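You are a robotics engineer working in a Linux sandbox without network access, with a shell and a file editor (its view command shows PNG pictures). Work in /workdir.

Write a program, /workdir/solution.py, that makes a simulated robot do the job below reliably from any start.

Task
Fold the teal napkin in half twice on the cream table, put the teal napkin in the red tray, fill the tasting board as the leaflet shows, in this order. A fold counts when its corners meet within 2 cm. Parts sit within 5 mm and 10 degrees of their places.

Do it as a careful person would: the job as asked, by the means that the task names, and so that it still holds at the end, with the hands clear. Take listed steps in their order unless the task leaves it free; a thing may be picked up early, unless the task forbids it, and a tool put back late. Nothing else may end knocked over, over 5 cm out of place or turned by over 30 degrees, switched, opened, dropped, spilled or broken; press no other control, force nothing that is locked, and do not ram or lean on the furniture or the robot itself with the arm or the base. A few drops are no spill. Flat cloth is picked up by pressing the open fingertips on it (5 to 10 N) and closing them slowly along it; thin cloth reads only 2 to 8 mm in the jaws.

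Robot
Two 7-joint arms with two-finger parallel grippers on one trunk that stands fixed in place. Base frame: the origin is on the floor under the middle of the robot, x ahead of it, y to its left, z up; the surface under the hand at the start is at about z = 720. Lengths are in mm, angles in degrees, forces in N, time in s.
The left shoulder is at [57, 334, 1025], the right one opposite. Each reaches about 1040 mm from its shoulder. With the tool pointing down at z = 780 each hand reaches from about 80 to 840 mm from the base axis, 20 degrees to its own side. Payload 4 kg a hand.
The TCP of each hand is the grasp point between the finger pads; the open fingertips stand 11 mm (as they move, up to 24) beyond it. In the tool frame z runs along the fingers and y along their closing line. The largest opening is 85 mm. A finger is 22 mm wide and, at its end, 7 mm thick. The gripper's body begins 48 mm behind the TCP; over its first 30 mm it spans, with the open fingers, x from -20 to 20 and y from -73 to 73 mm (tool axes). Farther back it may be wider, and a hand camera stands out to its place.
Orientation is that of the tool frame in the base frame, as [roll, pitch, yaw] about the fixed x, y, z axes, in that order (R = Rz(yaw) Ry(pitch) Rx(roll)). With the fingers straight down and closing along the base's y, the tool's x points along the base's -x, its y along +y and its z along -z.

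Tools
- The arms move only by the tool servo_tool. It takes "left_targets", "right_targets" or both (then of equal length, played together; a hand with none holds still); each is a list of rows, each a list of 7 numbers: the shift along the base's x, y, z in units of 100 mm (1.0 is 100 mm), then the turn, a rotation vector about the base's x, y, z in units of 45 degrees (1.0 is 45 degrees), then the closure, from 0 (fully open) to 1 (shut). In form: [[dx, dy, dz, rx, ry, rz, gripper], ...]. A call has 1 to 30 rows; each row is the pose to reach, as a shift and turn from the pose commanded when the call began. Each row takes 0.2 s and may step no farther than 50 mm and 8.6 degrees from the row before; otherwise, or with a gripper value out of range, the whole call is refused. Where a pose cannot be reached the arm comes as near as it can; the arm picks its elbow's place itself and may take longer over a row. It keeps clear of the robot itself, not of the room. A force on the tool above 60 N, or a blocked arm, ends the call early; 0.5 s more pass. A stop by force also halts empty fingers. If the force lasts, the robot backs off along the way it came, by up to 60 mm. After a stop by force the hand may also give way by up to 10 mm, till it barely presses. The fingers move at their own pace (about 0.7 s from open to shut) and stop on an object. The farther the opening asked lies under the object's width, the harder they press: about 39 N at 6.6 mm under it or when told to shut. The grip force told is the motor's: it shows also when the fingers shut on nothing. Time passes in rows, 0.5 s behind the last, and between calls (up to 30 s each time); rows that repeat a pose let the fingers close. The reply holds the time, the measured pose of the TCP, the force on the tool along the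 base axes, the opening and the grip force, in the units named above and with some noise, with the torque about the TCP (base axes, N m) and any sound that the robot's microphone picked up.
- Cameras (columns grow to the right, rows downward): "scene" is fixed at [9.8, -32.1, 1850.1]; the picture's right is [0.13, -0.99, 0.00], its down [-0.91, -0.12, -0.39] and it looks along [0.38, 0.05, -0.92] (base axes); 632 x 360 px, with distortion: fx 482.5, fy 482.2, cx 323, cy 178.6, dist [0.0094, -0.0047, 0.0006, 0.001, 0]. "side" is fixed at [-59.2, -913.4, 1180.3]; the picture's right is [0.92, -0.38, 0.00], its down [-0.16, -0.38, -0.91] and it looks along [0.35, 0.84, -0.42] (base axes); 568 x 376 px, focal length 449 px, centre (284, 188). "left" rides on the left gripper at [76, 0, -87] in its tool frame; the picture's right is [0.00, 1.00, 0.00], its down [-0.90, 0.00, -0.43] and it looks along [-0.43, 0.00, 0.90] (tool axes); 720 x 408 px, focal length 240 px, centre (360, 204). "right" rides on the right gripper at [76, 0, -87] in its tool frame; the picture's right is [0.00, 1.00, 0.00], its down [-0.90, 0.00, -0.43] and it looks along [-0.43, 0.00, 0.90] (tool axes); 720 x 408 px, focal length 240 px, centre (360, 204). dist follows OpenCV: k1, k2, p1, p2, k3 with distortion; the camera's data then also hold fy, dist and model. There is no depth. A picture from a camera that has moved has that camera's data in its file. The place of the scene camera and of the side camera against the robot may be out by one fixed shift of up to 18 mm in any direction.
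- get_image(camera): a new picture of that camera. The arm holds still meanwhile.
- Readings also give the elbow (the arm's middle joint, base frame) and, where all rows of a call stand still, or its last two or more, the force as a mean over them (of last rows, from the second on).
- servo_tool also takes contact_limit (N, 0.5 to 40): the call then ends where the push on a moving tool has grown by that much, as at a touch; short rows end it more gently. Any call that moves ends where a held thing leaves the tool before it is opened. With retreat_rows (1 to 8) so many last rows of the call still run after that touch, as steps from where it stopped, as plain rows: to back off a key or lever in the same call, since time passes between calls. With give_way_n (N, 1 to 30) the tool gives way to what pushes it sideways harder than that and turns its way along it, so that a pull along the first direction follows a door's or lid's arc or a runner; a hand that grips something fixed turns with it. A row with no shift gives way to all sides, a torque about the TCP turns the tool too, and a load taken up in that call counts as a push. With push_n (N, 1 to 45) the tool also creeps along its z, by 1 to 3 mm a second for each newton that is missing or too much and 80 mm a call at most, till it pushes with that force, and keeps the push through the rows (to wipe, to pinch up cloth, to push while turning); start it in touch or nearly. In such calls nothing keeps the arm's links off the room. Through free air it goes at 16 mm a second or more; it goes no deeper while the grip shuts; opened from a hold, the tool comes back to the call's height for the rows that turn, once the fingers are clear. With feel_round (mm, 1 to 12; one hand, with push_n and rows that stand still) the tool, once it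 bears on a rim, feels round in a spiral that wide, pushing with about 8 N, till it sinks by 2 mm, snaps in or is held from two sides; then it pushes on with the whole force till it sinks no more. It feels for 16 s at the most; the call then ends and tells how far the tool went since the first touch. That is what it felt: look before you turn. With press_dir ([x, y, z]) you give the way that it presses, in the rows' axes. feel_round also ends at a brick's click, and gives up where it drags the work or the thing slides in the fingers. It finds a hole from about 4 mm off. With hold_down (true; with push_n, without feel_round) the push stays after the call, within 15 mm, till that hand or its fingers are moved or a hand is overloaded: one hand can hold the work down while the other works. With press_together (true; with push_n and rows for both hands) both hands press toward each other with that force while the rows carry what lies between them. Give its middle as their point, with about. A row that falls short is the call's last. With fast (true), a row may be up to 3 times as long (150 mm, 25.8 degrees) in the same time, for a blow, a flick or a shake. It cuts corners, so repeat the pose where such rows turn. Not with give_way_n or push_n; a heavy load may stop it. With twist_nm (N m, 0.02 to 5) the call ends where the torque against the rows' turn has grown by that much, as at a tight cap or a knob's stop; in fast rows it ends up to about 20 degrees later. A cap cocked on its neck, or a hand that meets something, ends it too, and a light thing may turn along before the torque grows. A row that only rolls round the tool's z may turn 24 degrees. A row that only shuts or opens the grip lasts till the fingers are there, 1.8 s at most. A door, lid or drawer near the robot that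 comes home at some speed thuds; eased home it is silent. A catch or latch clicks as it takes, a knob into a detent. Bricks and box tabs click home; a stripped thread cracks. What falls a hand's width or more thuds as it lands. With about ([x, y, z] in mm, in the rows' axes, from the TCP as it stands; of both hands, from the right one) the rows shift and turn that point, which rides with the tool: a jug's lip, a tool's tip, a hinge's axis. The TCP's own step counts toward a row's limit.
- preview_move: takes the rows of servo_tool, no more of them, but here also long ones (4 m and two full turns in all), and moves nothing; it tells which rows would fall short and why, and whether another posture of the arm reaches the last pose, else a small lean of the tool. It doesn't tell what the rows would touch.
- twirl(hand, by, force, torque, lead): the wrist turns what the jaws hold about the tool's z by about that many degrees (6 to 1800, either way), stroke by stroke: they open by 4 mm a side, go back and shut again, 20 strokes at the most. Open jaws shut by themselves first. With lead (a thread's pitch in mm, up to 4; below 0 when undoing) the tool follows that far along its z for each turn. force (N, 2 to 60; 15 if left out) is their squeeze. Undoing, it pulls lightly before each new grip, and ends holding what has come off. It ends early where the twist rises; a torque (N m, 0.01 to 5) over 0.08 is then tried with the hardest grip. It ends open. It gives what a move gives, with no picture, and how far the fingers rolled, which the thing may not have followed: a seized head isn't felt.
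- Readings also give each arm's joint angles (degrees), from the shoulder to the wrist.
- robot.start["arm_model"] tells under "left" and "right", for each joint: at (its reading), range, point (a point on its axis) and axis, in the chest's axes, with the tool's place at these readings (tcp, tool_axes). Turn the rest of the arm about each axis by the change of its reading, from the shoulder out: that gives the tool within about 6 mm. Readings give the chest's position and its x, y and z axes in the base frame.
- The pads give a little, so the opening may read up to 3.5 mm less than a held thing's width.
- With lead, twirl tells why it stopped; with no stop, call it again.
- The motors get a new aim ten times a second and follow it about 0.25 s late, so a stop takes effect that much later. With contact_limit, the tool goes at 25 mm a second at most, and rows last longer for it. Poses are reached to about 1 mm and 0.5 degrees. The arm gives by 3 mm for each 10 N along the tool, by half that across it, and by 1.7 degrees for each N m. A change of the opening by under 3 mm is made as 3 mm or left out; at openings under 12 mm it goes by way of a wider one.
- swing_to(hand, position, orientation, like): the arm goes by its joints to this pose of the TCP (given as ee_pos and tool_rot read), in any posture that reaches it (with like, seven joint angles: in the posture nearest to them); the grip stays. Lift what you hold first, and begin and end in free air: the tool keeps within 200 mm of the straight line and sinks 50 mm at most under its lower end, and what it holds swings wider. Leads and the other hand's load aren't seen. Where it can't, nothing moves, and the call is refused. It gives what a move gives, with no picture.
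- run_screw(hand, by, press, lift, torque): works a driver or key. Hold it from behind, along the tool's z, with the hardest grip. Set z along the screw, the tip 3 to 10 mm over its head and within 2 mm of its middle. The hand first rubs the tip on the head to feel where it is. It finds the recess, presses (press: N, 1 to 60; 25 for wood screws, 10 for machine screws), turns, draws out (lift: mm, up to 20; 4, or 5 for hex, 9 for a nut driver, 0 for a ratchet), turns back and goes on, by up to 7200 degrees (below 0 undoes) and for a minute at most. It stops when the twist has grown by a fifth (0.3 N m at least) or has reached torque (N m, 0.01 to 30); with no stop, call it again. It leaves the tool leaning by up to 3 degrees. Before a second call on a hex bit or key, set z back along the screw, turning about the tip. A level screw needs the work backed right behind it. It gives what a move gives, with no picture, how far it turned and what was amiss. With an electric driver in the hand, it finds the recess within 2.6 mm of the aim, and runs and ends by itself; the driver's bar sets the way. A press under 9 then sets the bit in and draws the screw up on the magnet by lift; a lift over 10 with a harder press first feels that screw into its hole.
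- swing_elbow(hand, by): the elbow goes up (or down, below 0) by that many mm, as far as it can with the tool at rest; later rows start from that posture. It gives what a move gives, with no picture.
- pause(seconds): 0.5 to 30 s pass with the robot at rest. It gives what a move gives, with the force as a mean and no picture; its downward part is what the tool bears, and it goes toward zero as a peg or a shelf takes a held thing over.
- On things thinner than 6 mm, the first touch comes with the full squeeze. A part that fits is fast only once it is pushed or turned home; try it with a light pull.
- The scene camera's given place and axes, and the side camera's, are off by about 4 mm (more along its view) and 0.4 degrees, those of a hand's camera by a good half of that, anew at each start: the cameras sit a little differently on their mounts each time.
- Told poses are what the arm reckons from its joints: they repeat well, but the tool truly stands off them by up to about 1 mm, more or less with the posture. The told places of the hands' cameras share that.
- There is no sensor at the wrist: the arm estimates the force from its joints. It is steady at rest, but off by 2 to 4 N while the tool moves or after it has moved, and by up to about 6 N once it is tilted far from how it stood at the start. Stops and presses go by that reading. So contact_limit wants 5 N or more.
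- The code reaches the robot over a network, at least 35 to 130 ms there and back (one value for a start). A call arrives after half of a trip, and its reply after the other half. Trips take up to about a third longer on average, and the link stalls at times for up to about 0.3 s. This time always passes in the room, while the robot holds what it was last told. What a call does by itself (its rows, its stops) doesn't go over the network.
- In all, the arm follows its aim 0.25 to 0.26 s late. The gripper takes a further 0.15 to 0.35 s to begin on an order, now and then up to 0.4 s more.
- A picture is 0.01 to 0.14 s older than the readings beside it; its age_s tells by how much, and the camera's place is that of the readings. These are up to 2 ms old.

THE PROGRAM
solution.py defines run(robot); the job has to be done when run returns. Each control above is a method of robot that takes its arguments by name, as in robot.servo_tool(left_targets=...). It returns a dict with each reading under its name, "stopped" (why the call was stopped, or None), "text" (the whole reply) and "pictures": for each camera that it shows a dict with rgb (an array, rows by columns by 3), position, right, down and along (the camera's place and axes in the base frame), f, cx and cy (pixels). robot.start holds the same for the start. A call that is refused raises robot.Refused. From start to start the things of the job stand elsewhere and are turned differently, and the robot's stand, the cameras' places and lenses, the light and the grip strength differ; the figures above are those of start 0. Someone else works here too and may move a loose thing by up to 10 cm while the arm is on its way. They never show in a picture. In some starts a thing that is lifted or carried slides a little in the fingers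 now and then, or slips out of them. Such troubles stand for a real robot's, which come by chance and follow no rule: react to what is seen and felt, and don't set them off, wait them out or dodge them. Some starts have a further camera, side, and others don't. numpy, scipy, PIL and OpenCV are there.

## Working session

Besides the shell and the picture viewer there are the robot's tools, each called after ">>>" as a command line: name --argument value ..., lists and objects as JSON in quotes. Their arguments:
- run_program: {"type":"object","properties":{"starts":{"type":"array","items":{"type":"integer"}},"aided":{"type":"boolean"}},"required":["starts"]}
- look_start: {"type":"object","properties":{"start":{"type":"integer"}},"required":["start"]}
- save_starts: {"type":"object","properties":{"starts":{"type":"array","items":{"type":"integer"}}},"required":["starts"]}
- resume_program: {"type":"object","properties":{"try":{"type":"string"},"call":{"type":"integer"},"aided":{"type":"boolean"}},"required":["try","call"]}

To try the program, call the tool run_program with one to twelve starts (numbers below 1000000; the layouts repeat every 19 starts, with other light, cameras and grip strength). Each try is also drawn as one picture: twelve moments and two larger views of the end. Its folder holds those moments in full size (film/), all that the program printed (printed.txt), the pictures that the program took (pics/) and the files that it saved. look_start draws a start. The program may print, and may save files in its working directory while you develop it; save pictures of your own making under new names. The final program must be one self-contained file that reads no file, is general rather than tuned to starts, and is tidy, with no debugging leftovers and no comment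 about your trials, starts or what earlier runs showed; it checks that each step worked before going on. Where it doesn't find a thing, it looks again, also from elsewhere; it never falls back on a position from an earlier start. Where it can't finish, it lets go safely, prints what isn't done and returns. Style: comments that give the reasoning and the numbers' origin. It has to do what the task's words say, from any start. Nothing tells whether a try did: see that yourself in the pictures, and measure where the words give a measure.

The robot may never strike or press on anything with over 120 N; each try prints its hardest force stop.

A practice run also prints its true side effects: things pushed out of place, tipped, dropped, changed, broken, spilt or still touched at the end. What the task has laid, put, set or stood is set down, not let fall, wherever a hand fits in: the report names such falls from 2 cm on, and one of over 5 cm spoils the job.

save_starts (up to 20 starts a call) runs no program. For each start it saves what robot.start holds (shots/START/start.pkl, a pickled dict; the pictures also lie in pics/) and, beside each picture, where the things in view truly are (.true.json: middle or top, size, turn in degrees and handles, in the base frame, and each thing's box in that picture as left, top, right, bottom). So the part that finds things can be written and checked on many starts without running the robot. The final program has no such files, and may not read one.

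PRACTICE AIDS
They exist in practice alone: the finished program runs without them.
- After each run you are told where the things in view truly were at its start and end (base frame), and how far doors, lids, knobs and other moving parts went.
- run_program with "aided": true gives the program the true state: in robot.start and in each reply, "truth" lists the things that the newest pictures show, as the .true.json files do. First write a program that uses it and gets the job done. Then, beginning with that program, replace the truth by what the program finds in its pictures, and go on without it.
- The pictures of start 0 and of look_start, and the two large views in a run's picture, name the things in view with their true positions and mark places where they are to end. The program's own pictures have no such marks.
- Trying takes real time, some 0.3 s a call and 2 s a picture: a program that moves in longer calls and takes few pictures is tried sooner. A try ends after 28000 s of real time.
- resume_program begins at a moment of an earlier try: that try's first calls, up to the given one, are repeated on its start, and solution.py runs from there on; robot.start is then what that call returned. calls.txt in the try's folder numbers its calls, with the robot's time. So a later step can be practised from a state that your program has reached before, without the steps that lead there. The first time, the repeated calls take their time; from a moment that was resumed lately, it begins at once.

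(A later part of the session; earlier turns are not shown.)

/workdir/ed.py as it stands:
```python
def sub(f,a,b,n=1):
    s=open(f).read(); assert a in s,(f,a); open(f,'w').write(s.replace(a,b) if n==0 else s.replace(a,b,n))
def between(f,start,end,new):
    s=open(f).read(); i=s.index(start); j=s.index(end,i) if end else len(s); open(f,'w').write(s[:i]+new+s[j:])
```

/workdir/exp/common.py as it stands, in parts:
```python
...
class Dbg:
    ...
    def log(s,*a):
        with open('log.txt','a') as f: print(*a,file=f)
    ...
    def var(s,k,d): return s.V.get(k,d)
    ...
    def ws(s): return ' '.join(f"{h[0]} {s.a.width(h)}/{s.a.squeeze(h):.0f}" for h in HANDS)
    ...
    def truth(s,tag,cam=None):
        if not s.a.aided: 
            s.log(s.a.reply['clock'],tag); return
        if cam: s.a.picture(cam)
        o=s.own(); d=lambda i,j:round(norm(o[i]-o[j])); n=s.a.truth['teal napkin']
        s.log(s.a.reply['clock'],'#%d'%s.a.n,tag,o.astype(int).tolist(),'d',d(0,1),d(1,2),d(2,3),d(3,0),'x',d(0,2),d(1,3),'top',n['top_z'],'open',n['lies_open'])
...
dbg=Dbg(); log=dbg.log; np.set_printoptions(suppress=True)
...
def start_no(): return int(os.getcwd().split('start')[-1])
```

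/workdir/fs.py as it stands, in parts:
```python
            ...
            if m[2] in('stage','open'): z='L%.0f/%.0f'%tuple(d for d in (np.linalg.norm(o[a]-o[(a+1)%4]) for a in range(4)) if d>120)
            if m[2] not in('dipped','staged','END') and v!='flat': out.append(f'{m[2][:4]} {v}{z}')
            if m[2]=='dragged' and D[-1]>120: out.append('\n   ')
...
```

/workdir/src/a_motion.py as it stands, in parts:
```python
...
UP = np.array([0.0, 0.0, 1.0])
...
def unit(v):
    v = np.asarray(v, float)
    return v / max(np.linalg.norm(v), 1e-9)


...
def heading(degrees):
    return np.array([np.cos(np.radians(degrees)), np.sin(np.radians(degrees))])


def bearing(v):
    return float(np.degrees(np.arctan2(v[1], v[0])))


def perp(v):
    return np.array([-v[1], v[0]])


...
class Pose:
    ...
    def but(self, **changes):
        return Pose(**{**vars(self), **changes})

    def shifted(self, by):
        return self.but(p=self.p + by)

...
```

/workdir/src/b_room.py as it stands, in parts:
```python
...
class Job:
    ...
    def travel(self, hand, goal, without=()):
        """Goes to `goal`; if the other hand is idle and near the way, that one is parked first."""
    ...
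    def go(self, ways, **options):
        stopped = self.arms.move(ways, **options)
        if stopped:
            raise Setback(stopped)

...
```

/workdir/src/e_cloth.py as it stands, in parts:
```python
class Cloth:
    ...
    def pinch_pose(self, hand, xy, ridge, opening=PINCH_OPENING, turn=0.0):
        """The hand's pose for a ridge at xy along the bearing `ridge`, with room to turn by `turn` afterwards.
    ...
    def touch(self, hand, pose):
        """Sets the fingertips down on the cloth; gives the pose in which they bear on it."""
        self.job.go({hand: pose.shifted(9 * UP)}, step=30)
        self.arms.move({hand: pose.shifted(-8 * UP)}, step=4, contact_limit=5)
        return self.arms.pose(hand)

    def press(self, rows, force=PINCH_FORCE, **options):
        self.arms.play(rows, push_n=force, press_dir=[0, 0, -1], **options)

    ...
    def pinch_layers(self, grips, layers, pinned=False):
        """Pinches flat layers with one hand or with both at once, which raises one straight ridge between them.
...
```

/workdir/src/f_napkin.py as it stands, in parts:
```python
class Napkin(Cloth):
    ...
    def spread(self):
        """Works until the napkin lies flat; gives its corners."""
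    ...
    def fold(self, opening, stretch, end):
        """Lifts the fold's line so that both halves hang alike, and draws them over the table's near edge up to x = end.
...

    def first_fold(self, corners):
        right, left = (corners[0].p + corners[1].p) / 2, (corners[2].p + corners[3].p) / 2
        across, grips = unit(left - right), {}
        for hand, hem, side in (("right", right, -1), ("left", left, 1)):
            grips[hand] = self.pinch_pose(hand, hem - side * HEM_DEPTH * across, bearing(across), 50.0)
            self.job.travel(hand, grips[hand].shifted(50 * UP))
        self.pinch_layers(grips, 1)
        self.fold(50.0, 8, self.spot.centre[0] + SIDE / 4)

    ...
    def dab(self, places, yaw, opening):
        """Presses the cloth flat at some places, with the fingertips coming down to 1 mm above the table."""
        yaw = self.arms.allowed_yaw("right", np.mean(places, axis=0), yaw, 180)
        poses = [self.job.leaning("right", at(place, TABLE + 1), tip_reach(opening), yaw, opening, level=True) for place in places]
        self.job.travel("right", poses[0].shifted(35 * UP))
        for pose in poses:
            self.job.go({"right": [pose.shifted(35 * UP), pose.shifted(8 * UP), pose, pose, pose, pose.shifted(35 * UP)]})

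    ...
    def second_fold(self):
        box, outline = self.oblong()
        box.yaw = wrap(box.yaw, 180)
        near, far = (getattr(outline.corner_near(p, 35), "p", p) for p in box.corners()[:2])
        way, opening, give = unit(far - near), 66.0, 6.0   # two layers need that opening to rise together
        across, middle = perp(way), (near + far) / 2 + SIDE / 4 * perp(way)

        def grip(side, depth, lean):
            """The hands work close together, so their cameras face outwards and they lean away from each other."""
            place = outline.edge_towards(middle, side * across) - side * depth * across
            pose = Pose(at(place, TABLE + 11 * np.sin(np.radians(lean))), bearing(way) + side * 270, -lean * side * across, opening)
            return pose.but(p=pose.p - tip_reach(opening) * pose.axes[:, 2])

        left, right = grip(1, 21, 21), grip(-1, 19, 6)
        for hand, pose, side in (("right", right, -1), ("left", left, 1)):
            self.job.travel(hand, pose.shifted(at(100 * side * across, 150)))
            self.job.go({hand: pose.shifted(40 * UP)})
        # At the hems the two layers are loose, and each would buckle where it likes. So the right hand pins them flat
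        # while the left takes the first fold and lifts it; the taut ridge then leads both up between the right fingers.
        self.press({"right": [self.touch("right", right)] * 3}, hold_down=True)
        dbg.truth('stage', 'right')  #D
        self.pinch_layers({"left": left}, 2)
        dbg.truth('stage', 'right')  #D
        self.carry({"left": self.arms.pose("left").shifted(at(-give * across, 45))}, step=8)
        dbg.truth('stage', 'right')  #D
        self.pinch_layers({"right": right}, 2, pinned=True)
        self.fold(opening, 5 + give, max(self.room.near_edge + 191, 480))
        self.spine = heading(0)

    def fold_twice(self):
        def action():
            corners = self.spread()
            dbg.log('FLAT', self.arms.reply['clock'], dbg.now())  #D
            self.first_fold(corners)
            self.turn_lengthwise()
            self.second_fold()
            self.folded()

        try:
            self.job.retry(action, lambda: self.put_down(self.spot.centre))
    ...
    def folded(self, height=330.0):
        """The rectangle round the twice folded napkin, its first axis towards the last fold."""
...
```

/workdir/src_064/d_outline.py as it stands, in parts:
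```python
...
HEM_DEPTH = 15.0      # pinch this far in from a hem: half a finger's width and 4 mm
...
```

View /workdir/view/m.png

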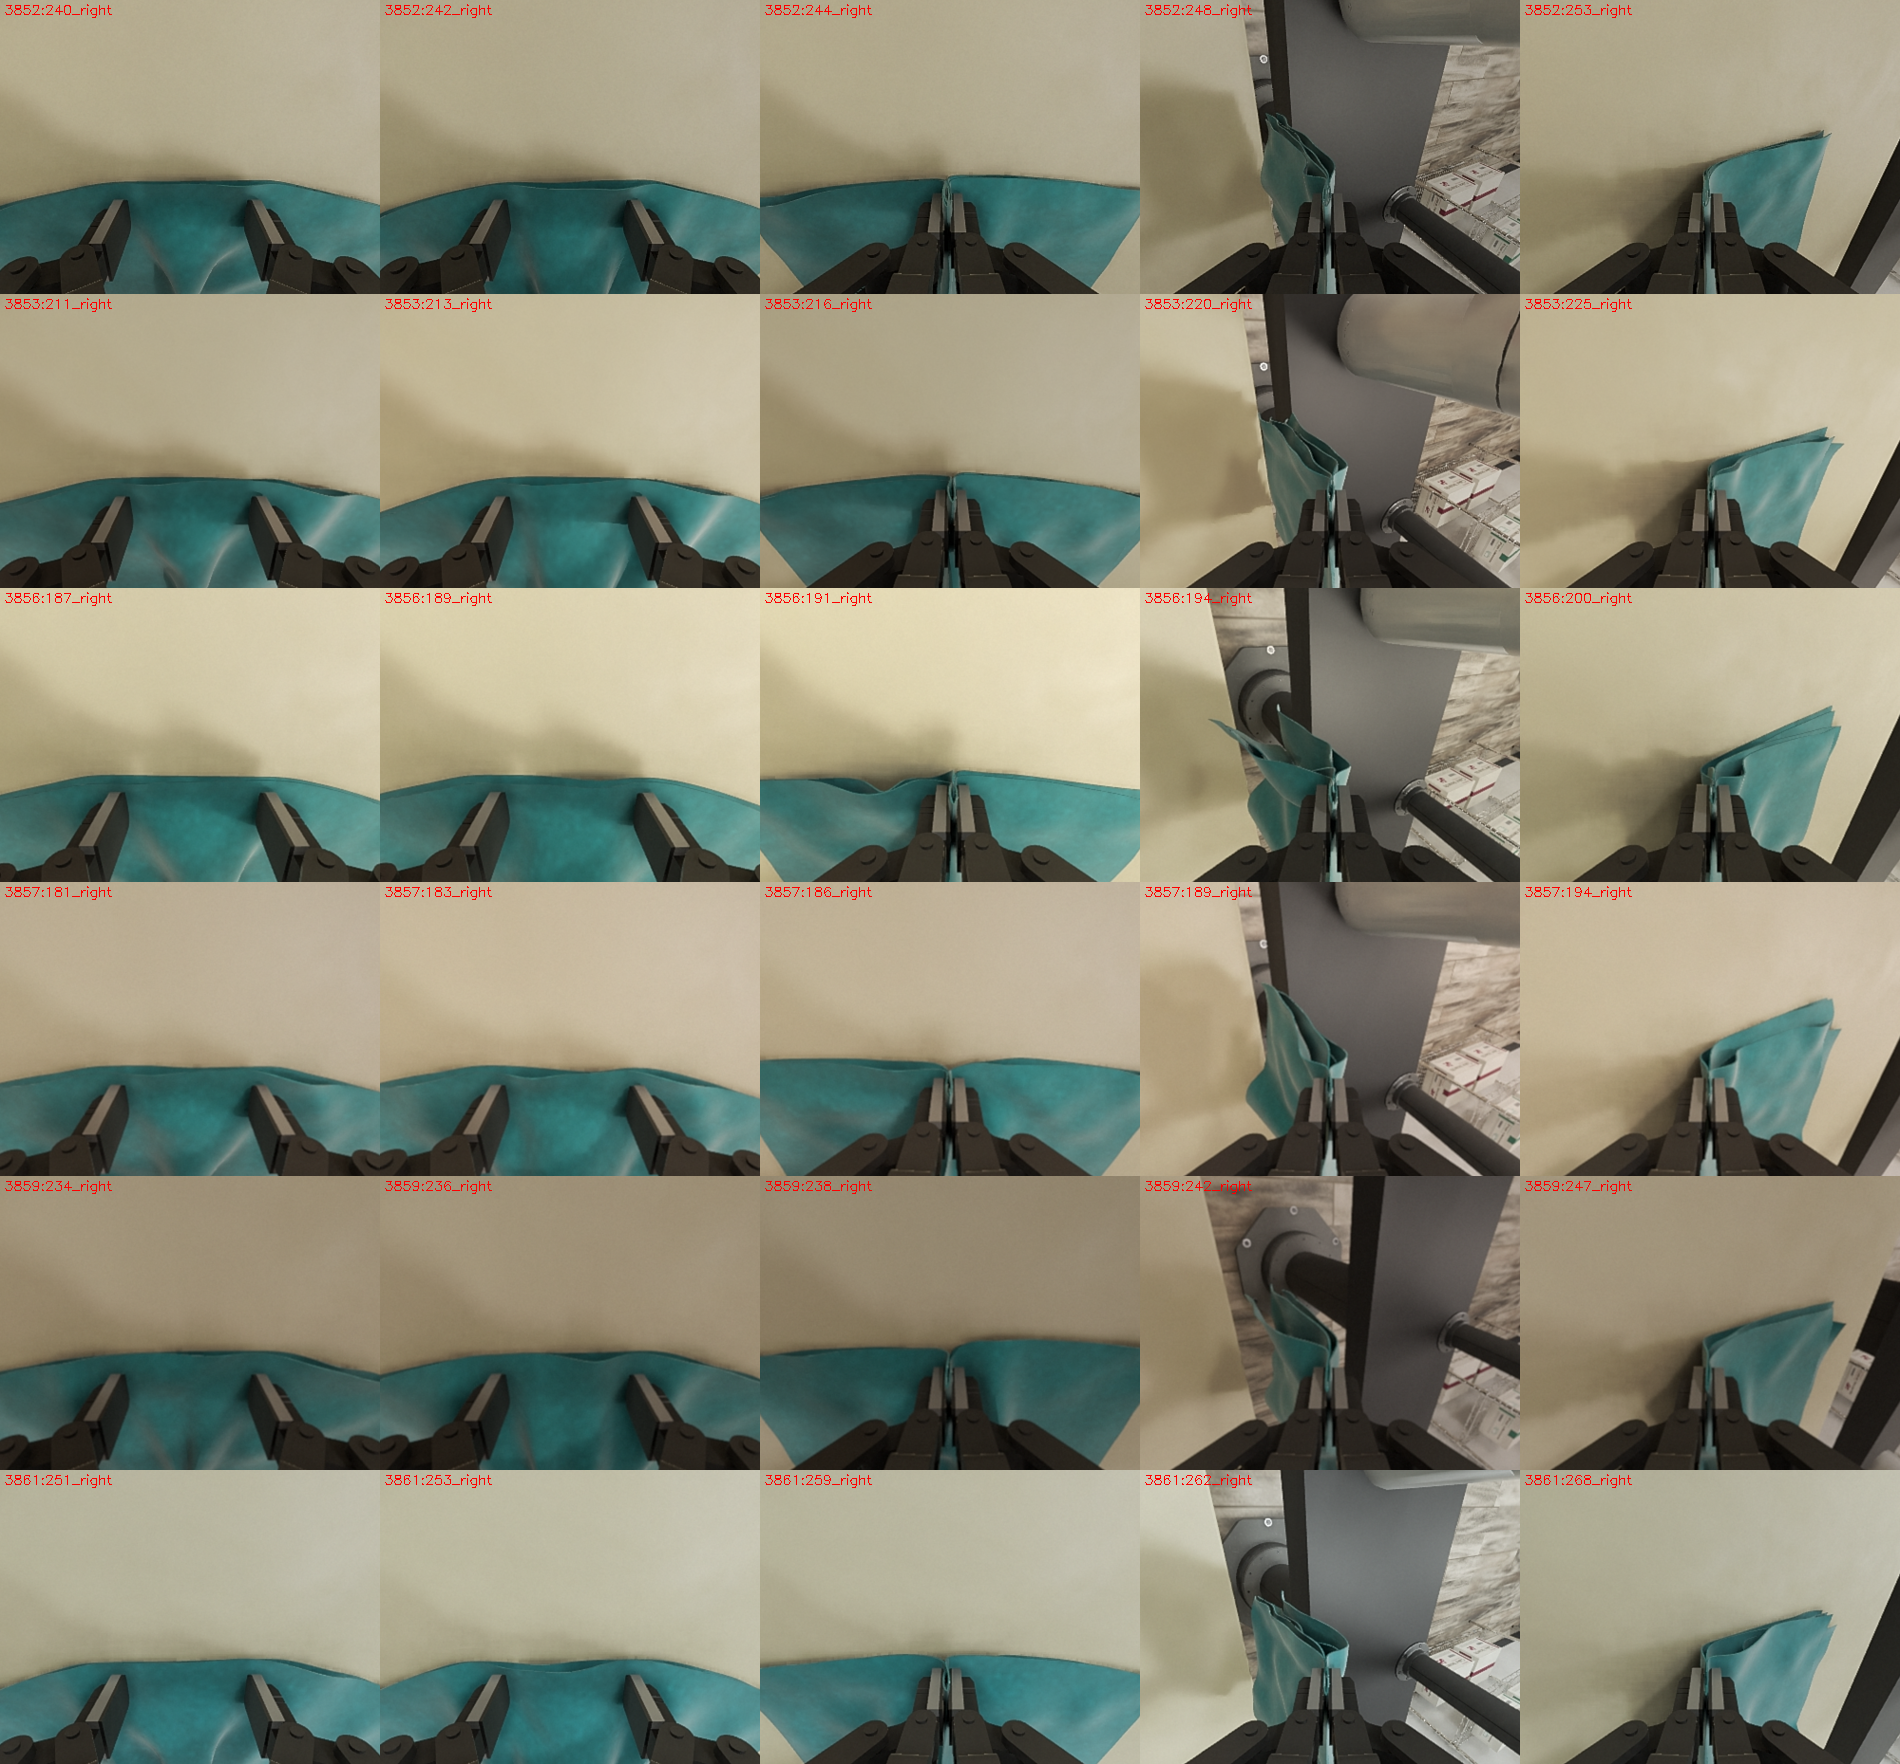

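```bash
cd /workdir && cp -r src src_068 && cat > p_tmp.py <<'E'
from ed import *
f='src/f_napkin.py'
between(f,'        # At the hems the two layers are loose','        self.spine = heading(0)\n\n    def fold_twice','''        self.pinch_layers({"left": left, "right": right}, 2)
        dbg.truth('stage', 'left')  #D
        self.fold(opening, 5, max(self.room.near_edge + 191, 480))
''')
sub(f,'''        way, opening, give = unit(far - near), 66.0, 6.0   # two layers need that opening to rise together''','''        way, opening = unit(far - near), dbg.var('op', 66.0)''')
sub(f,'''    def first_fold(self, corners):''','''    def score(self, corners):
        """Marks the second fold's line in the near and far hems, so that both layers will rise there and nowhere else.

        The far hem will lie face down, so it needs a furrow: that is what two ridges side by side leave between them.
        """
        near, far = (corners[0].p + corners[3].p) / 2, (corners[1].p + corners[2].p) / 2
        way = unit(far - near)
        for place in [far - HEM_DEPTH * way + side * 20 * perp(way) for side in (1, -1)] + [near + HEM_DEPTH * way]:
            pose = self.pinch_pose("right", place, bearing(way))
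            self.job.travel("right", pose.shifted(30 * UP))
            now = self.touch("right", pose)
            self.press({"right": [now.but(opening=pose.opening * part) for part in (1, 0.85, 0.7, 0.5, 0.3, 0.15, 0, 0)]})
            dbg.log('  score', dbg.ws()); dbg.truth('scored', 'right')  #D
            now = self.arms.pose("right")
            self.press({"right": [now.but(opening=pose.opening * part) for part in (0.2, 0.4, 0.6, 0.8, 1, 1.2, 1.2)]})
            self.job.go({"right": self.arms.pose("right").shifted(30 * UP)}, step=15)
            dbg.truth('ironed', 'right')  #D

    def first_fold(self, corners):''')
sub(f,'''            corners = self.spread()
            dbg.log('FLAT', self.arms.reply['clock'], dbg.now())  #D
''','''            corners = self.spread()
            dbg.log('FLAT', self.arms.reply['clock'], dbg.now()); dbg.cap += 80  #D
            self.score(corners)
            corners = self.spread()
''')
sub(f,'''            self.second_fold()
            self.folded()
''','''            self.second_fold()
            box, outline = self.folded()
            self.dab([box.place([box.size[0] / 2 - 9, y]) for y in (40, -40)], box.yaw, 45.0)
''')
E
python3 p_tmp.py; cat > exp/e13.py <<'E'
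run0=run; Arms=X
Dbg.now=lambda s:time.strftime('%M:%S')
def run(robot):
    k=start_no(); dbg.cap=400; dbg.cap2=900; dbg.V=dict(napkin=not 1900<=k<3800,board=k>=1900,op=(50.,64.)[k%2]); log('V',dbg.V)
    try: run0(robot)
    except Limit: log('LIMIT')
E
sed -i "s/not in('dipped','staged','END')/not in('dipped','staged','END','scored','ironed')/; s/(pinched|again|lifted|l \\\\d)/(pinched|again|lifted|score|l \\\\d)/" fs.py; ./build.sh common e13 && python3 m1.py 0 5 11 2>&1 | tail -20
```

```text
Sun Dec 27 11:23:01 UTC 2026
start 0
    REACH left 733 lay_over<fold<first_fold<action<retry
The job is done.
   edge 200 tray [ 384. -403.] 6 cleared [ 384. -543.]
   ['spot [ 450. -155.]']
start 5
The job is done.
   edge 250 tray [ 421. -356.] 13 cleared [ 421. -466.]
   ['spot [450. -70.]']
start 11
    REACH left 733 lay_over<fold<first_fold<action<retry
    ROOM right 1 slide<bring<put_back<<lambda><attempt
The job is done.
   edge 300 tray [ 601. -329.] 11 cleared [ 571. -529.]
   ['spot [ 475. -135.]']
```

>>> run_program --starts '[100,101,102,103,104,105,106,107,108,109,110,111]' --aided true

```text
start 100: the program ran to its end; ended at 523 s after 248 calls; force stops 0; side effects: none; picture: runs/069_start100/film.png
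truly, at the start (base frame, mm): teal napkin middle [542.0, -125.0, 739.0], its own corners [[556.0, -10.0, 721.0], [589.0, -93.0, 721.0], [606.0, -191.0, 728.0], [436.0, -125.0, 723.0]], 23% lying open; cream table top [555.0, -50.0, 720.0], turned -90.0 degrees; red tray top [421.0, -356.0, 724.0], turned -77.0 degrees; vanilla taster middle [495.0, 397.0, 750.0], turned 45.0 degrees; wafer roll middle [604.0, 402.0, 762.0], turned -94.0 degrees; gelato spoon middle [595.0, 282.0, 771.0], turned -94.0 degrees; strawberry taster middle [423.0, 85.0, 750.0], turned -46.0 degrees; wafer roll middle [601.0, 362.0, 762.0], turned -94.0 degrees; gelato spoon middle [593.0, 242.0, 771.0], turned -94.0 degrees; chocolate taster middle [507.0, 251.0, 750.0], turned -51.0 degrees; wafer roll middle [598.0, 322.0, 762.0], turned -94.0 degrees; gelato spoon middle [590.0, 202.0, 771.0], turned -94.0 degrees; table number middle [587.0, 162.0, 771.0], turned -94.0 degrees; tasting leaflet middle [749.0, 360.0, 853.0], turned -90.0 degrees; garnish rack middle [595.0, 282.0, 734.0], turned -94.0 degrees; tasting board middle [380.0, 275.0, 730.0], turned -90.0 degrees
truly, at the end (base frame, mm): teal napkin middle [426.0, -352.0, 726.0], its own corners [[481.0, -262.0, 728.0], [477.0, -261.0, 725.0], [475.0, -265.0, 732.0], [479.0, -264.0, 728.0]], 26% lying open; cream table top [555.0, -50.0, 720.0], turned -90.0 degrees; red tray top [422.0, -358.0, 724.0], turned -77.0 degrees; vanilla taster middle [495.0, 397.0, 750.0], turned 45.0 degrees; wafer roll middle [604.0, 402.0, 762.0], turned -94.0 degrees; gelato spoon middle [595.0, 282.0, 771.0], turned -94.0 degrees; strawberry taster middle [421.0, 465.0, 750.0], turned -42.0 degrees; wafer roll middle [601.0, 362.0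, 762.0], turned -94.0 degrees; gelato spoon middle [593.0, 242.0, 771.0], turned -94.0 degrees; chocolate taster middle [507.0, 251.0, 750.0], turned -51.0 degrees; wafer roll middle [598.0, 322.0, 762.0], turned -94.0 degrees; gelato spoon middle [590.0, 202.0, 771.0], turned -94.0 degrees; table number middle [587.0, 162.0, 771.0], turned -94.0 degrees; tasting board middle [380.0, 275.0, 730.0], turned -90.0 degrees; red tray middle [422.0, -358.0, 730.0], turned -77.0 degrees; garnish rack middle [595.0, 282.0, 734.0], turned -94.0 degrees
The job is done.

start 101: the program ran to its end; ended at 424 s after 183 calls; force stops 0; side effects: none; picture: runs/069_start101/film.png
truly, at the start (base frame, mm): teal napkin middle [512.0, -32.0, 739.0], its own corners [[510.0, 83.0, 721.0], [570.0, -5.0, 721.0], [580.0, -88.0, 737.0], [467.0, -85.0, 721.0]], 23% lying open; cream table top [555.0, 0.0, 720.0], turned -90.0 degrees; red tray top [623.0, -353.0, 724.0], turned -94.0 degrees; vanilla taster middle [476.0, 358.0, 750.0], turned 22.0 degrees; wafer roll middle [582.0, 487.0, 762.0], turned -84.0 degrees; gelato spoon middle [595.0, 368.0, 771.0], turned -84.0 degrees; strawberry taster middle [643.0, 97.0, 750.0], turned -72.0 degrees; wafer roll middle [586.0, 448.0, 762.0], turned -84.0 degrees; gelato spoon middle [599.0, 328.0, 771.0], turned -84.0 degrees; chocolate taster middle [529.0, 142.0, 750.0], turned -161.0 degrees; wafer roll middle [590.0, 408.0, 762.0], turned -84.0 degrees; gelato spoon middle [603.0, 288.0, 771.0], turned -84.0 degrees; table number middle [607.0, 249.0, 771.0], turned -84.0 degrees; garnish rack middle [595.0, 368.0, 734.0], turned -84.0 degrees; tasting leaflet middle [748.0, 409.0, 853.0], turned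 -90.0 degrees; tasting board middle [380.0, 325.0, 730.0], turned -90.0 degrees
truly, at the end (base frame, mm): teal napkin middle [458.0, -9.0, 722.0], its own corners [[600.0, -168.0, 725.0], [322.0, -138.0, 738.0], [317.0, 157.0, 721.0], [618.0, 126.0, 724.0]], 93% lying open; cream table top [555.0, 0.0, 720.0], turned -90.0 degrees; red tray top [574.0, -414.0, 724.0], turned -95.0 degrees; vanilla taster middle [476.0, 358.0, 750.0], turned 22.0 degrees; wafer roll middle [582.0, 487.0, 762.0], turned -84.0 degrees; gelato spoon middle [595.0, 368.0, 771.0], turned -84.0 degrees; strawberry taster middle [491.0, 455.0, 750.0], turned -63.0 degrees; wafer roll middle [586.0, 448.0, 762.0], turned -84.0 degrees; gelato spoon middle [599.0, 328.0, 771.0], turned -84.0 degrees; chocolate taster middle [509.0, 265.0, 750.0], turned 163.0 degrees; wafer roll middle [590.0, 408.0, 762.0], turned -84.0 degrees; gelato spoon middle [603.0, 288.0, 771.0], turned -84.0 degrees; table number middle [607.0, 249.0, 771.0], turned -84.0 degrees; tasting board middle [380.0, 325.0, 730.0], turned -90.0 degrees; red tray middle [574.0, -414.0, 730.0], turned -95.0 degrees; garnish rack middle [595.0, 368.0, 734.0], turned -84.0 degrees

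start 102: the program ran to its end; ended at 584 s after 282 calls; force stops 0; side effects: none; picture: runs/069_start102/film.png
truly, at the start (base frame, mm): teal napkin middle [458.0, -115.0, 739.0], its own corners [[509.0, -18.0, 721.0], [508.0, -132.0, 721.0], [484.0, -206.0, 722.0], [391.0, -106.0, 721.0]], 20% lying open; cream table top [555.0, -50.0, 720.0], turned -90.0 degrees; red tray top [553.0, -381.0, 724.0], turned -125.0 degrees; vanilla taster middle [553.0, 89.0, 750.0], turned -26.0 degrees; wafer roll middle [587.0, 403.0, 762.0], turned -92.0 degrees; gelato spoon middle [583.0, 283.0, 771.0], turned -92.0 degrees; strawberry taster middle [484.0, 229.0, 750.0], turned 124.0 degrees; wafer roll middle [586.0, 363.0, 762.0], turned -92.0 degrees; gelato spoon middle [582.0, 243.0, 771.0], turned -92.0 degrees; chocolate taster middle [479.0, 314.0, 750.0], turned 39.0 degrees; wafer roll middle [584.0, 323.0, 762.0], turned -92.0 degrees; gelato spoon middle [580.0, 203.0, 771.0], turned -92.0 degrees; table number middle [579.0, 163.0, 771.0], turned -92.0 degrees; tasting board middle [380.0, 275.0, 730.0], turned -90.0 degrees; garnish rack middle [583.0, 283.0, 734.0], turned -92.0 degrees; tasting leaflet middle [729.0, 333.0, 853.0], turned -89.0 degrees
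truly, at the end (base frame, mm): teal napkin middle [559.0, -379.0, 726.0], its own corners [[539.0, -274.0, 726.0], [539.0, -277.0, 725.0], [540.0, -279.0, 733.0], [542.0, -278.0, 727.0]], 26% lying open; cream table top [555.0, -50.0, 720.0], turned -90.0 degrees; red tray top [557.0, -383.0, 724.0], turned -125.0 degrees; vanilla taster middle [502.0, 404.0, 750.0], turned 10.0 degrees; wafer roll middle [587.0, 403.0, 762.0], turned -92.0 degrees; gelato spoon middle [583.0, 283.0, 771.0], turned -92.0 degrees; strawberry taster middle [484.0, 229.0, 750.0], turned 124.0 degrees; wafer roll middle [586.0, 363.0, 762.0], turned -92.0 degrees; gelato spoon middle [582.0, 243.0, 771.0], turned -92.0 degrees; chocolate taster middle [479.0, 314.0, 750.0], turned 39.0 degrees; wafer roll middle [584.0, 323.0, 762.0], turned -92.0 degrees; gelato spoon middle [580.0, 203.0, 771.0], turned -92.0 degrees; table number middle [579.0, 163.0, 771.0], turned -92.0 degrees; tasting board middle [380.0, 275.0, 730.0], turned -90.0 degrees; red tray middle [557.0, -383.0, 730.0], turned -125.0 degrees; garnish rack middle [583.0, 283.0, 734.0], turned -92.0 degrees
The job is done.

start 103: the program ran to its end; ended at 429 s after 187 calls; force stops 0; side effects: none; picture: runs/069_start103/film.png
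truly, at the start (base frame, mm): teal napkin middle [394.0, -148.0, 742.0], its own corners [[457.0, -63.0, 721.0], [450.0, -171.0, 724.0], [417.0, -238.0, 721.0], [328.0, -117.0, 721.0]], 23% lying open; cream table top [505.0, -100.0, 720.0], turned -90.0 degrees; red tray top [481.0, -381.0, 724.0], turned -81.0 degrees; vanilla taster middle [403.0, 419.0, 750.0], turned -80.0 degrees; wafer roll middle [536.0, 368.0, 762.0], turned -92.0 degrees; gelato spoon middle [533.0, 248.0, 771.0], turned -92.0 degrees; strawberry taster middle [500.0, 51.0, 750.0], turned -150.0 degrees; wafer roll middle [535.0, 328.0, 762.0], turned -92.0 degrees; gelato spoon middle [531.0, 208.0, 771.0], turned -92.0 degrees; chocolate taster middle [425.0, 99.0, 750.0], turned 90.0 degrees; wafer roll middle [534.0, 288.0, 762.0], turned -92.0 degrees; gelato spoon middle [530.0, 168.0, 771.0], turned -92.0 degrees; table number middle [529.0, 128.0, 771.0], turned -92.0 degrees; tasting leaflet middle [683.0, 290.0, 853.0], turned -89.0 degrees; garnish rack middle [533.0, 248.0, 734.0], turned -92.0 degrees; red tray middle [481.0, -381.0, 730.0], turned -81.0 degrees
truly, at the end (base frame, mm): teal napkin middle [464.0, -121.0, 721.0], its own corners [[318.0, 41.0, 726.0], [626.0, 22.0, 722.0], [612.0, -280.0, 724.0], [305.0, -270.0, 730.0]], 98% lying open; cream table top [505.0, -100.0, 720.0], turned -90.0 degrees; red tray top [483.0, -531.0, 724.0], turned -81.0 degrees; vanilla taster middle [403.0, 419.0, 750.0], turned -80.0 degrees; wafer roll middle [536.0, 368.0, 762.0], turned -92.0 degrees; gelato spoon middle [533.0, 248.0, 771.0], turned -92.0 degrees; strawberry taster middle [440.0, 194.0, 750.0], turned 163.0 degrees; wafer roll middle [535.0, 328.0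, 762.0], turned -92.0 degrees; gelato spoon middle [531.0, 208.0, 771.0], turned -92.0 degrees; chocolate taster middle [425.0, 99.0, 750.0], turned 90.0 degrees; wafer roll middle [534.0, 288.0, 762.0], turned -92.0 degrees; gelato spoon middle [530.0, 168.0, 771.0], turned -92.0 degrees; table number middle [529.0, 128.0, 771.0], turned -92.0 degrees; tasting board middle [330.0, 225.0, 730.0], turned -90.0 degrees; red tray middle [483.0, -531.0, 730.0], turned -81.0 degrees; garnish rack middle [533.0, 248.0, 734.0], turned -92.0 degrees

start 104: the program ran to its end; ended at 424 s after 179 calls; force stops 0; side effects: none; picture: runs/069_start104/film.png
truly, at the start (base frame, mm): teal napkin middle [564.0, -63.0, 738.0], its own corners [[582.0, 50.0, 721.0], [622.0, -64.0, 721.0], [626.0, -127.0, 726.0], [488.0, -85.0, 721.0]], 24% lying open; cream table top [655.0, 0.0, 720.0], turned -90.0 degrees; red tray top [573.0, -335.0, 724.0], turned -121.0 degrees; vanilla taster middle [674.0, 479.0, 750.0], turned 94.0 degrees; wafer roll middle [686.0, 402.0, 762.0], turned -85.0 degrees; gelato spoon middle [696.0, 282.0, 771.0], turned -85.0 degrees; strawberry taster middle [552.0, 82.0, 750.0], turned -87.0 degrees; wafer roll middle [689.0, 362.0, 762.0], turned -85.0 degrees; gelato spoon middle [699.0, 243.0, 771.0], turned -85.0 degrees; chocolate taster middle [575.0, 420.0, 750.0], turned -98.0 degrees; wafer roll middle [693.0, 322.0, 762.0], turned -85.0 degrees; gelato spoon middle [702.0, 203.0, 771.0], turned -85.0 degrees; table number middle [706.0, 163.0, 771.0], turned -85.0 degrees; tasting board middle [480.0, 325.0, 730.0], turned -90.0 degrees; garnish rack middle [696.0, 282.0, 734.0], turned -85.0 degrees;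 tasting leaflet middle [849.0, 410.0, 853.0], turned -90.0 degrees
truly, at the end (base frame, mm): teal napkin middle [549.0, -76.0, 721.0], its own corners [[389.0, -229.0, 724.0], [399.0, 88.0, 721.0], [708.0, 66.0, 721.0], [690.0, -227.0, 734.0]], 98% lying open; cream table top [655.0, 0.0, 720.0], turned -90.0 degrees; red tray top [562.0, -486.0, 724.0], turned -121.0 degrees; vanilla taster middle [674.0, 479.0, 750.0], turned 94.0 degrees; wafer roll middle [686.0, 402.0, 762.0], turned -85.0 degrees; gelato spoon middle [696.0, 282.0, 771.0], turned -85.0 degrees; strawberry taster middle [590.0, 225.0, 750.0], turned -91.0 degrees; wafer roll middle [689.0, 362.0, 762.0], turned -85.0 degrees; gelato spoon middle [699.0, 243.0, 771.0], turned -85.0 degrees; chocolate taster middle [575.0, 420.0, 750.0], turned -98.0 degrees; wafer roll middle [693.0, 322.0, 762.0], turned -85.0 degrees; gelato spoon middle [702.0, 203.0, 771.0], turned -85.0 degrees; table number middle [706.0, 163.0, 771.0], turned -85.0 degrees; tasting board middle [480.0, 325.0, 730.0], turned -90.0 degrees; red tray middle [562.0, -486.0, 730.0], turned -121.0 degrees

start 105: the program ran to its end; ended at 425 s after 178 calls; force stops 0; side effects: none; picture: runs/069_start105/film.png
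truly, at the start (base frame, mm): teal napkin middle [588.0, -137.0, 740.0], its own corners [[598.0, -18.0, 721.0], [652.0, -113.0, 721.0], [630.0, -250.0, 741.0], [494.0, -143.0, 721.0]], 24% lying open; cream table top [655.0, -50.0, 720.0], turned -90.0 degrees; red tray top [741.0, -284.0, 724.0], turned -93.0 degrees; vanilla taster middle [618.0, 370.0, 750.0], turned -86.0 degrees; wafer roll middle [659.0, 299.0, 762.0], turned -85.0 degrees; gelato spoon middle [669.0, 179.0, 771.0], turned -85.0 degrees; strawberry taster middle [494.0, 73.0, 750.0], turned -112.0 degrees; wafer roll middle [662.0, 259.0, 762.0], turned -85.0 degrees; gelato spoon middle [672.0, 139.0, 771.0], turned -85.0 degrees; chocolate taster middle [573.0, 85.0, 750.0], turned 101.0 degrees; wafer roll middle [666.0, 219.0, 762.0], turned -85.0 degrees; gelato spoon middle [676.0, 99.0, 771.0], turned -85.0 degrees; table number middle [679.0, 59.0, 771.0], turned -85.0 degrees; tasting board middle [480.0, 275.0, 730.0], turned -90.0 degrees; garnish rack middle [669.0, 179.0, 734.0], turned -85.0 degrees; red tray middle [741.0, -284.0, 730.0], turned -93.0 degrees
truly, at the end (base frame, mm): teal napkin middle [540.0, -156.0, 721.0], its own corners [[686.0, -313.0, 721.0], [701.0, -8.0, 723.0], [392.0, 8.0, 721.0], [379.0, -304.0, 721.0]], 99% lying open; cream table top [655.0, -50.0, 720.0], turned -90.0 degrees; red tray top [572.0, -553.0, 724.0], turned -93.0 degrees; vanilla taster middle [618.0, 370.0, 750.0], turned -86.0 degrees; wafer roll middle [659.0, 299.0, 762.0], turned -85.0 degrees; gelato spoon middle [669.0, 179.0, 771.0], turned -85.0 degrees; strawberry taster middle [494.0, 73.0, 750.0], turned -112.0 degrees; wafer roll middle [662.0, 259.0, 762.0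], turned -85.0 degrees; gelato spoon middle [672.0, 139.0, 771.0], turned -85.0 degrees; chocolate taster middle [573.0, 85.0, 750.0], turned 101.0 degrees; wafer roll middle [666.0, 219.0, 762.0], turned -85.0 degrees; gelato spoon middle [676.0, 99.0, 771.0], turned -85.0 degrees; table number middle [679.0, 59.0, 771.0], turned -85.0 degrees; tasting board middle [480.0, 275.0, 730.0], turned -90.0 degrees; red tray middle [572.0, -553.0, 730.0], turned -93.0 degrees

start 106: the program ran to its end; ended at 650 s after 285 calls; force stops 0; side effects: none; picture: runs/069_start106/film.png
truly, at the start (base frame, mm): teal napkin middle [522.0, -93.0, 739.0], its own corners [[496.0, 5.0, 721.0], [572.0, -64.0, 721.0], [594.0, -140.0, 736.0], [468.0, -116.0, 721.0]], 21% lying open; cream table top [605.0, -50.0, 720.0], turned -90.0 degrees; red tray top [601.0, -329.0, 724.0], turned -79.0 degrees; vanilla taster middle [542.0, 295.0, 750.0], turned -118.0 degrees; wafer roll middle [657.0, 334.0, 762.0], turned -99.0 degrees; gelato spoon middle [637.0, 216.0, 771.0], turned -99.0 degrees; strawberry taster middle [506.0, 104.0, 750.0], turned -111.0 degrees; wafer roll middle [651.0, 295.0, 762.0], turned -99.0 degrees; gelato spoon middle [631.0, 176.0, 771.0], turned -99.0 degrees; chocolate taster middle [577.0, 471.0, 750.0], turned -80.0 degrees; wafer roll middle [644.0, 255.0, 762.0], turned -99.0 degrees; gelato spoon middle [624.0, 137.0, 771.0], turned -99.0 degrees; table number middle [618.0, 97.0, 771.0], turned -99.0 degrees; tasting board middle [430.0, 275.0, 730.0], turned -90.0 degrees; red tray middle [601.0, -329.0, 730.0], turned -79.0 degrees; garnish rack middle [637.0, 216.0, 734.0], turned -99.0 degrees
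truly, at the end (base frame, mm): teal napkin middle [591.0, -333.0, 729.0], its own corners [[629.0, -218.0, 727.0], [635.0, -266.0, 727.0], [704.0, -327.0, 730.0], [690.0, -274.0, 733.0]], 33% lying open; cream table top [605.0, -50.0, 720.0], turned -90.0 degrees; red tray top [598.0, -330.0, 724.0], turned -79.0 degrees; vanilla taster middle [542.0, 295.0, 750.0], turned -118.0 degrees; wafer roll middle [657.0, 334.0, 762.0], turned -99.0 degrees; gelato spoon middle [637.0, 216.0, 771.0], turned -99.0 degrees; strawberry taster middle [506.0, 104.0, 750.0], turned -111.0 degrees; wafer roll middle [651.0, 295.0, 762.0], turned -99.0 degrees; gelato spoon middle [631.0, 176.0, 771.0], turned -99.0 degrees; chocolate taster middle [577.0, 471.0, 750.0], turned -80.0 degrees; wafer roll middle [644.0, 255.0, 762.0], turned -99.0 degrees; gelato spoon middle [624.0, 137.0, 771.0], turned -99.0 degrees; table number middle [618.0, 97.0, 771.0], turned -99.0 degrees; tasting board middle [430.0, 275.0, 730.0], turned -90.0 degrees; red tray middle [598.0, -330.0, 730.0], turned -79.0 degrees; garnish rack middle [637.0, 216.0, 734.0], turned -99.0 degrees
The job is done.

start 107: the program ran to its end; ended at 693 s after 332 calls; force stops 0; side effects: none; picture: runs/069_start107/film.png
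truly, at the start (base frame, mm): teal napkin middle [441.0, 6.0, 739.0], its own corners [[462.0, 109.0, 721.0], [499.0, -1.0, 721.0], [499.0, -73.0, 721.0], [361.0, -4.0, 721.0]], 22% lying open; cream table top [505.0, 0.0, 720.0], turned -90.0 degrees; red tray top [534.0, -298.0, 724.0], turned -87.0 degrees; vanilla taster middle [425.0, 345.0, 750.0], turned -78.0 degrees; wafer roll middle [535.0, 415.0, 762.0], turned -85.0 degrees; gelato spoon middle [544.0, 296.0, 771.0], turned -85.0 degrees; strawberry taster middle [442.0, 240.0, 750.0], turned 10.0 degrees; wafer roll middle [538.0, 376.0, 762.0], turned -85.0 degrees; gelato spoon middle [547.0, 256.0, 771.0], turned -85.0 degrees; chocolate taster middle [433.0, 520.0, 750.0], turned -49.0 degrees; wafer roll middle [541.0, 336.0, 762.0], turned -85.0 degrees; gelato spoon middle [550.0, 216.0, 771.0], turned -85.0 degrees; table number middle [554.0, 176.0, 771.0], turned -85.0 degrees; tasting leaflet middle [695.0, 423.0, 853.0], turned -90.0 degrees; red tray middle [534.0, -298.0, 730.0], turned -87.0 degrees; garnish rack middle [544.0, 296.0, 734.0], turned -85.0 degrees
truly, at the end (base frame, mm): teal napkin middle [537.0, -296.0, 727.0], its own corners [[459.0, -228.0, 725.0], [470.0, -213.0, 725.0], [457.0, -231.0, 725.0], [460.0, -233.0, 731.0]], 26% lying open; cream table top [505.0, 0.0, 720.0], turned -90.0 degrees; red tray top [536.0, -297.0, 724.0], turned -87.0 degrees; vanilla taster middle [425.0, 345.0, 750.0], turned -78.0 degrees; wafer roll middle [535.0, 415.0, 762.0], turned -85.0 degrees; gelato spoon middle [544.0, 296.0, 771.0], turned -85.0 degrees; strawberry taster middle [442.0, 240.0, 750.0], turned 10.0 degrees; wafer roll middle [538.0, 376.0, 762.0], turned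 -85.0 degrees; gelato spoon middle [547.0, 256.0, 771.0], turned -85.0 degrees; chocolate taster middle [433.0, 520.0, 750.0], turned -49.0 degrees; wafer roll middle [541.0, 336.0, 762.0], turned -85.0 degrees; gelato spoon middle [550.0, 216.0, 771.0], turned -85.0 degrees; table number middle [554.0, 176.0, 771.0], turned -85.0 degrees; tasting board middle [330.0, 325.0, 730.0], turned -90.0 degrees; garnish rack middle [544.0, 296.0, 734.0], turned -85.0 degrees; red tray middle [536.0, -297.0, 730.0], turned -87.0 degrees
The job is done.

start 108: the program ran to its end; ended at 508 s after 216 calls; force stops 0; side effects: none; picture: runs/069_start108/film.png
truly, at the start (base frame, mm): teal napkin middle [453.0, -124.0, 737.0], its own corners [[494.0, -6.0, 721.0], [536.0, -108.0, 721.0], [510.0, -204.0, 721.0], [367.0, -139.0, 721.0]], 28% lying open; cream table top [505.0, -100.0, 720.0], turned -90.0 degrees; red tray top [446.0, -395.0, 724.0], turned -54.0 degrees; vanilla taster middle [441.0, 301.0, 750.0], turned -80.0 degrees; wafer roll middle [557.0, 304.0, 762.0], turned -94.0 degrees; gelato spoon middle [550.0, 184.0, 771.0], turned -94.0 degrees; strawberry taster middle [440.0, 146.0, 750.0], turned -158.0 degrees; wafer roll middle [555.0, 264.0, 762.0], turned -94.0 degrees; gelato spoon middle [547.0, 144.0, 771.0], turned -94.0 degrees; chocolate taster middle [453.0, 36.0, 750.0], turned -125.0 degrees; wafer roll middle [552.0, 224.0, 762.0], turned -94.0 degrees; gelato spoon middle [544.0, 104.0, 771.0], turned -94.0 degrees; table number middle [542.0, 64.0, 771.0], turned -94.0 degrees; tasting leaflet middle [699.0, 310.0, 853.0], turned -90.0 degrees; garnish rack middle [550.0, 184.0, 734.0], turned -94.0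 degrees; tasting board middle [330.0, 225.0, 730.0], turned -90.0 degrees
truly, at the end (base frame, mm): teal napkin middle [394.0, -183.0, 725.0], its own corners [[591.0, -108.0, 740.0], [428.0, -358.0, 721.0], [275.0, -296.0, 721.0], [366.0, -22.0, 721.0]], 63% lying open; cream table top [505.0, -100.0, 720.0], turned -90.0 degrees; red tray top [447.0, -574.0, 724.0], turned -54.0 degrees; vanilla taster middle [441.0, 301.0, 750.0], turned -80.0 degrees; wafer roll middle [557.0, 304.0, 762.0], turned -94.0 degrees; gelato spoon middle [550.0, 184.0, 771.0], turned -94.0 degrees; strawberry taster middle [440.0, 146.0, 750.0], turned -158.0 degrees; wafer roll middle [555.0, 264.0, 762.0], turned -94.0 degrees; gelato spoon middle [547.0, 144.0, 771.0], turned -94.0 degrees; chocolate taster middle [490.0, 373.0, 750.0], turned -123.0 degrees; wafer roll middle [552.0, 224.0, 762.0], turned -94.0 degrees; gelato spoon middle [544.0, 104.0, 771.0], turned -94.0 degrees; table number middle [542.0, 64.0, 771.0], turned -94.0 degrees; tasting board middle [330.0, 225.0, 730.0], turned -90.0 degrees; red tray middle [447.0, -574.0, 730.0], turned -54.0 degrees; garnish rack middle [550.0, 184.0, 734.0], turned -94.0 degrees

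start 109: the program ran to its end; ended at 423 s after 180 calls; force stops 0; side effects: none; picture: runs/069_start109/film.png
truly, at the start (base frame, mm): teal napkin middle [423.0, -102.0, 739.0], its own corners [[463.0, -1.0, 722.0], [467.0, -107.0, 721.0], [434.0, -214.0, 721.0], [340.0, -65.0, 721.0]], 23% lying open; cream table top [505.0, -100.0, 720.0], turned -90.0 degrees; red tray top [465.0, -477.0, 724.0], turned -106.0 degrees; vanilla taster middle [472.0, 372.0, 750.0], turned -89.0 degrees; wafer roll middle [551.0, 352.0, 762.0], turned -92.0 degrees; gelato spoon middle [547.0, 232.0, 771.0], turned -92.0 degrees; strawberry taster middle [467.0, 100.0, 750.0], turned -32.0 degrees; wafer roll middle [550.0, 312.0, 762.0], turned -92.0 degrees; gelato spoon middle [546.0, 192.0, 771.0], turned -92.0 degrees; chocolate taster middle [441.0, 265.0, 750.0], turned 2.0 degrees; wafer roll middle [549.0, 272.0, 762.0], turned -92.0 degrees; gelato spoon middle [545.0, 152.0, 771.0], turned -92.0 degrees; table number middle [544.0, 112.0, 771.0], turned -92.0 degrees; tasting leaflet middle [694.0, 302.0, 853.0], turned -90.0 degrees; garnish rack middle [547.0, 232.0, 734.0], turned -92.0 degrees; tasting board middle [330.0, 225.0, 730.0], turned -90.0 degrees
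truly, at the end (base frame, mm): teal napkin middle [460.0, -139.0, 722.0], its own corners [[309.0, 25.0, 721.0], [619.0, 0.0, 721.0], [609.0, -293.0, 727.0], [325.0, -275.0, 731.0]], 95% lying open; cream table top [505.0, -100.0, 720.0], turned -90.0 degrees; red tray top [466.0, -546.0, 724.0], turned -107.0 degrees; vanilla taster middle [472.0, 372.0, 750.0], turned -89.0 degrees; wafer roll middle [551.0, 352.0, 762.0], turned -92.0 degrees; gelato spoon middle [547.0, 232.0, 771.0], turned -92.0 degrees; strawberry taster middle [467.0, 100.0, 750.0], turned -32.0 degrees; wafer roll middle [550.0, 312.0, 762.0], turned -92.0 degrees; gelato spoon middle [546.0, 192.0, 771.0], turned -92.0 degrees; chocolate taster middle [441.0, 265.0, 750.0], turned 2.0 degrees; wafer roll middle [549.0, 272.0, 762.0], turned -92.0 degrees; gelato spoon middle [545.0, 152.0, 771.0], turned -92.0 degrees; table number middle [544.0, 112.0, 771.0], turned -92.0 degrees; tasting board middle [330.0, 225.0, 730.0], turned -90.0 degrees; red tray middle [466.0, -546.0, 730.0], turned -107.0 degrees; garnish rack middle [547.0, 232.0, 734.0], turned -92.0 degrees

start 110: the program ran to its end; ended at 644 s after 287 calls; force stops 0; side effects: none; picture: runs/069_start110/film.png
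truly, at the start (base frame, mm): teal napkin middle [423.0, -144.0, 739.0], its own corners [[463.0, -40.0, 721.0], [467.0, -159.0, 721.0], [450.0, -233.0, 721.0], [359.0, -139.0, 721.0]], 20% lying open; cream table top [505.0, -100.0, 720.0], turned -90.0 degrees; red tray top [582.0, -417.0, 724.0], turned -107.0 degrees; vanilla taster middle [431.0, 245.0, 750.0], turned 162.0 degrees; wafer roll middle [534.0, 290.0, 762.0], turned -91.0 degrees; gelato spoon middle [532.0, 170.0, 771.0], turned -91.0 degrees; strawberry taster middle [381.0, 11.0, 750.0], turned 133.0 degrees; wafer roll middle [534.0, 250.0, 762.0], turned -91.0 degrees; gelato spoon middle [531.0, 130.0, 771.0], turned -91.0 degrees; chocolate taster middle [528.0, 411.0, 750.0], turned 159.0 degrees; wafer roll middle [533.0, 210.0, 762.0], turned -91.0 degrees; gelato spoon middle [531.0, 90.0, 771.0], turned -91.0 degrees; table number middle [530.0, 50.0, 771.0], turned -91.0 degrees; tasting leaflet middle [702.0, 297.0, 853.0], turned -90.0 degrees; garnish rack middle [532.0, 170.0, 734.0], turned -91.0 degrees; tasting board middle [330.0, 225.0, 730.0], turned -90.0 degrees
truly, at the end (base frame, mm): teal napkin middle [576.0, -416.0, 727.0], its own corners [[518.0, -328.0, 725.0], [525.0, -330.0, 732.0], [523.0, -325.0, 732.0], [523.0, -327.0, 731.0]], 26% lying open; cream table top [505.0, -100.0, 720.0], turned -90.0 degrees; red tray top [582.0, -418.0, 724.0], turned -106.0 degrees; vanilla taster middle [431.0, 245.0, 750.0], turned 162.0 degrees; wafer roll middle [534.0, 290.0, 762.0], turned -91.0 degrees; gelato spoon middle [532.0, 170.0, 771.0], turned -91.0 degrees; strawberry taster middle [439.0, 115.0, 750.0], turned 78.0 degrees; wafer roll middle [534.0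, 250.0, 762.0], turned -91.0 degrees; gelato spoon middle [531.0, 130.0, 771.0], turned -91.0 degrees; chocolate taster middle [528.0, 411.0, 750.0], turned 159.0 degrees; wafer roll middle [533.0, 210.0, 762.0], turned -91.0 degrees; gelato spoon middle [531.0, 90.0, 771.0], turned -91.0 degrees; table number middle [530.0, 50.0, 771.0], turned -91.0 degrees; tasting board middle [330.0, 225.0, 730.0], turned -90.0 degrees; garnish rack middle [532.0, 170.0, 734.0], turned -91.0 degrees; red tray middle [582.0, -418.0, 730.0], turned -106.0 degrees
The job is done.

start 111: the program ran to its end; ended at 605 s after 281 calls; force stops 0; side effects: none; picture: runs/069_start111/film.png
truly, at the start (base frame, mm): teal napkin middle [537.0, -74.0, 740.0], its own corners [[588.0, 44.0, 721.0], [589.0, -83.0, 721.0], [589.0, -176.0, 721.0], [446.0, -34.0, 726.0]], 25% lying open; cream table top [605.0, -100.0, 720.0], turned -90.0 degrees; red tray top [628.0, -392.0, 724.0], turned -68.0 degrees; vanilla taster middle [529.0, 180.0, 750.0], turned -154.0 degrees; wafer roll middle [645.0, 320.0, 762.0], turned -92.0 degrees; gelato spoon middle [640.0, 200.0, 771.0], turned -92.0 degrees; strawberry taster middle [468.0, 424.0, 750.0], turned -81.0 degrees; wafer roll middle [643.0, 280.0, 762.0], turned -92.0 degrees; gelato spoon middle [639.0, 160.0, 771.0], turned -92.0 degrees; chocolate taster middle [554.0, 290.0, 750.0], turned 44.0 degrees; wafer roll middle [642.0, 240.0, 762.0], turned -92.0 degrees; gelato spoon middle [637.0, 120.0, 771.0], turned -92.0 degrees; table number middle [636.0, 80.0, 771.0], turned -92.0 degrees; garnish rack middle [640.0, 200.0, 734.0], turned -92.0 degrees; tasting board middle [430.0, 225.0, 730.0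], turned -90.0 degrees; tasting leaflet middle [793.0, 311.0, 853.0], turned -92.0 degrees
truly, at the end (base frame, mm): teal napkin middle [622.0, -383.0, 727.0], its own corners [[647.0, -278.0, 725.0], [648.0, -295.0, 739.0], [667.0, -287.0, 730.0], [661.0, -284.0, 729.0]], 28% lying open; cream table top [605.0, -100.0, 720.0], turned -90.0 degrees; red tray top [627.0, -390.0, 724.0], turned -68.0 degrees; vanilla taster middle [529.0, 180.0, 750.0], turned -154.0 degrees; wafer roll middle [645.0, 320.0, 762.0], turned -92.0 degrees; gelato spoon middle [640.0, 200.0, 771.0], turned -92.0 degrees; strawberry taster middle [468.0, 424.0, 750.0], turned -81.0 degrees; wafer roll middle [643.0, 280.0, 762.0], turned -92.0 degrees; gelato spoon middle [639.0, 160.0, 771.0], turned -92.0 degrees; chocolate taster middle [554.0, 290.0, 750.0], turned 44.0 degrees; wafer roll middle [642.0, 240.0, 762.0], turned -92.0 degrees; gelato spoon middle [637.0, 120.0, 771.0], turned -92.0 degrees; table number middle [636.0, 80.0, 771.0], turned -92.0 degrees; tasting board middle [430.0, 225.0, 730.0], turned -90.0 degrees; red tray middle [627.0, -390.0, 730.0], turned -68.0 degrees
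The job is done.
```

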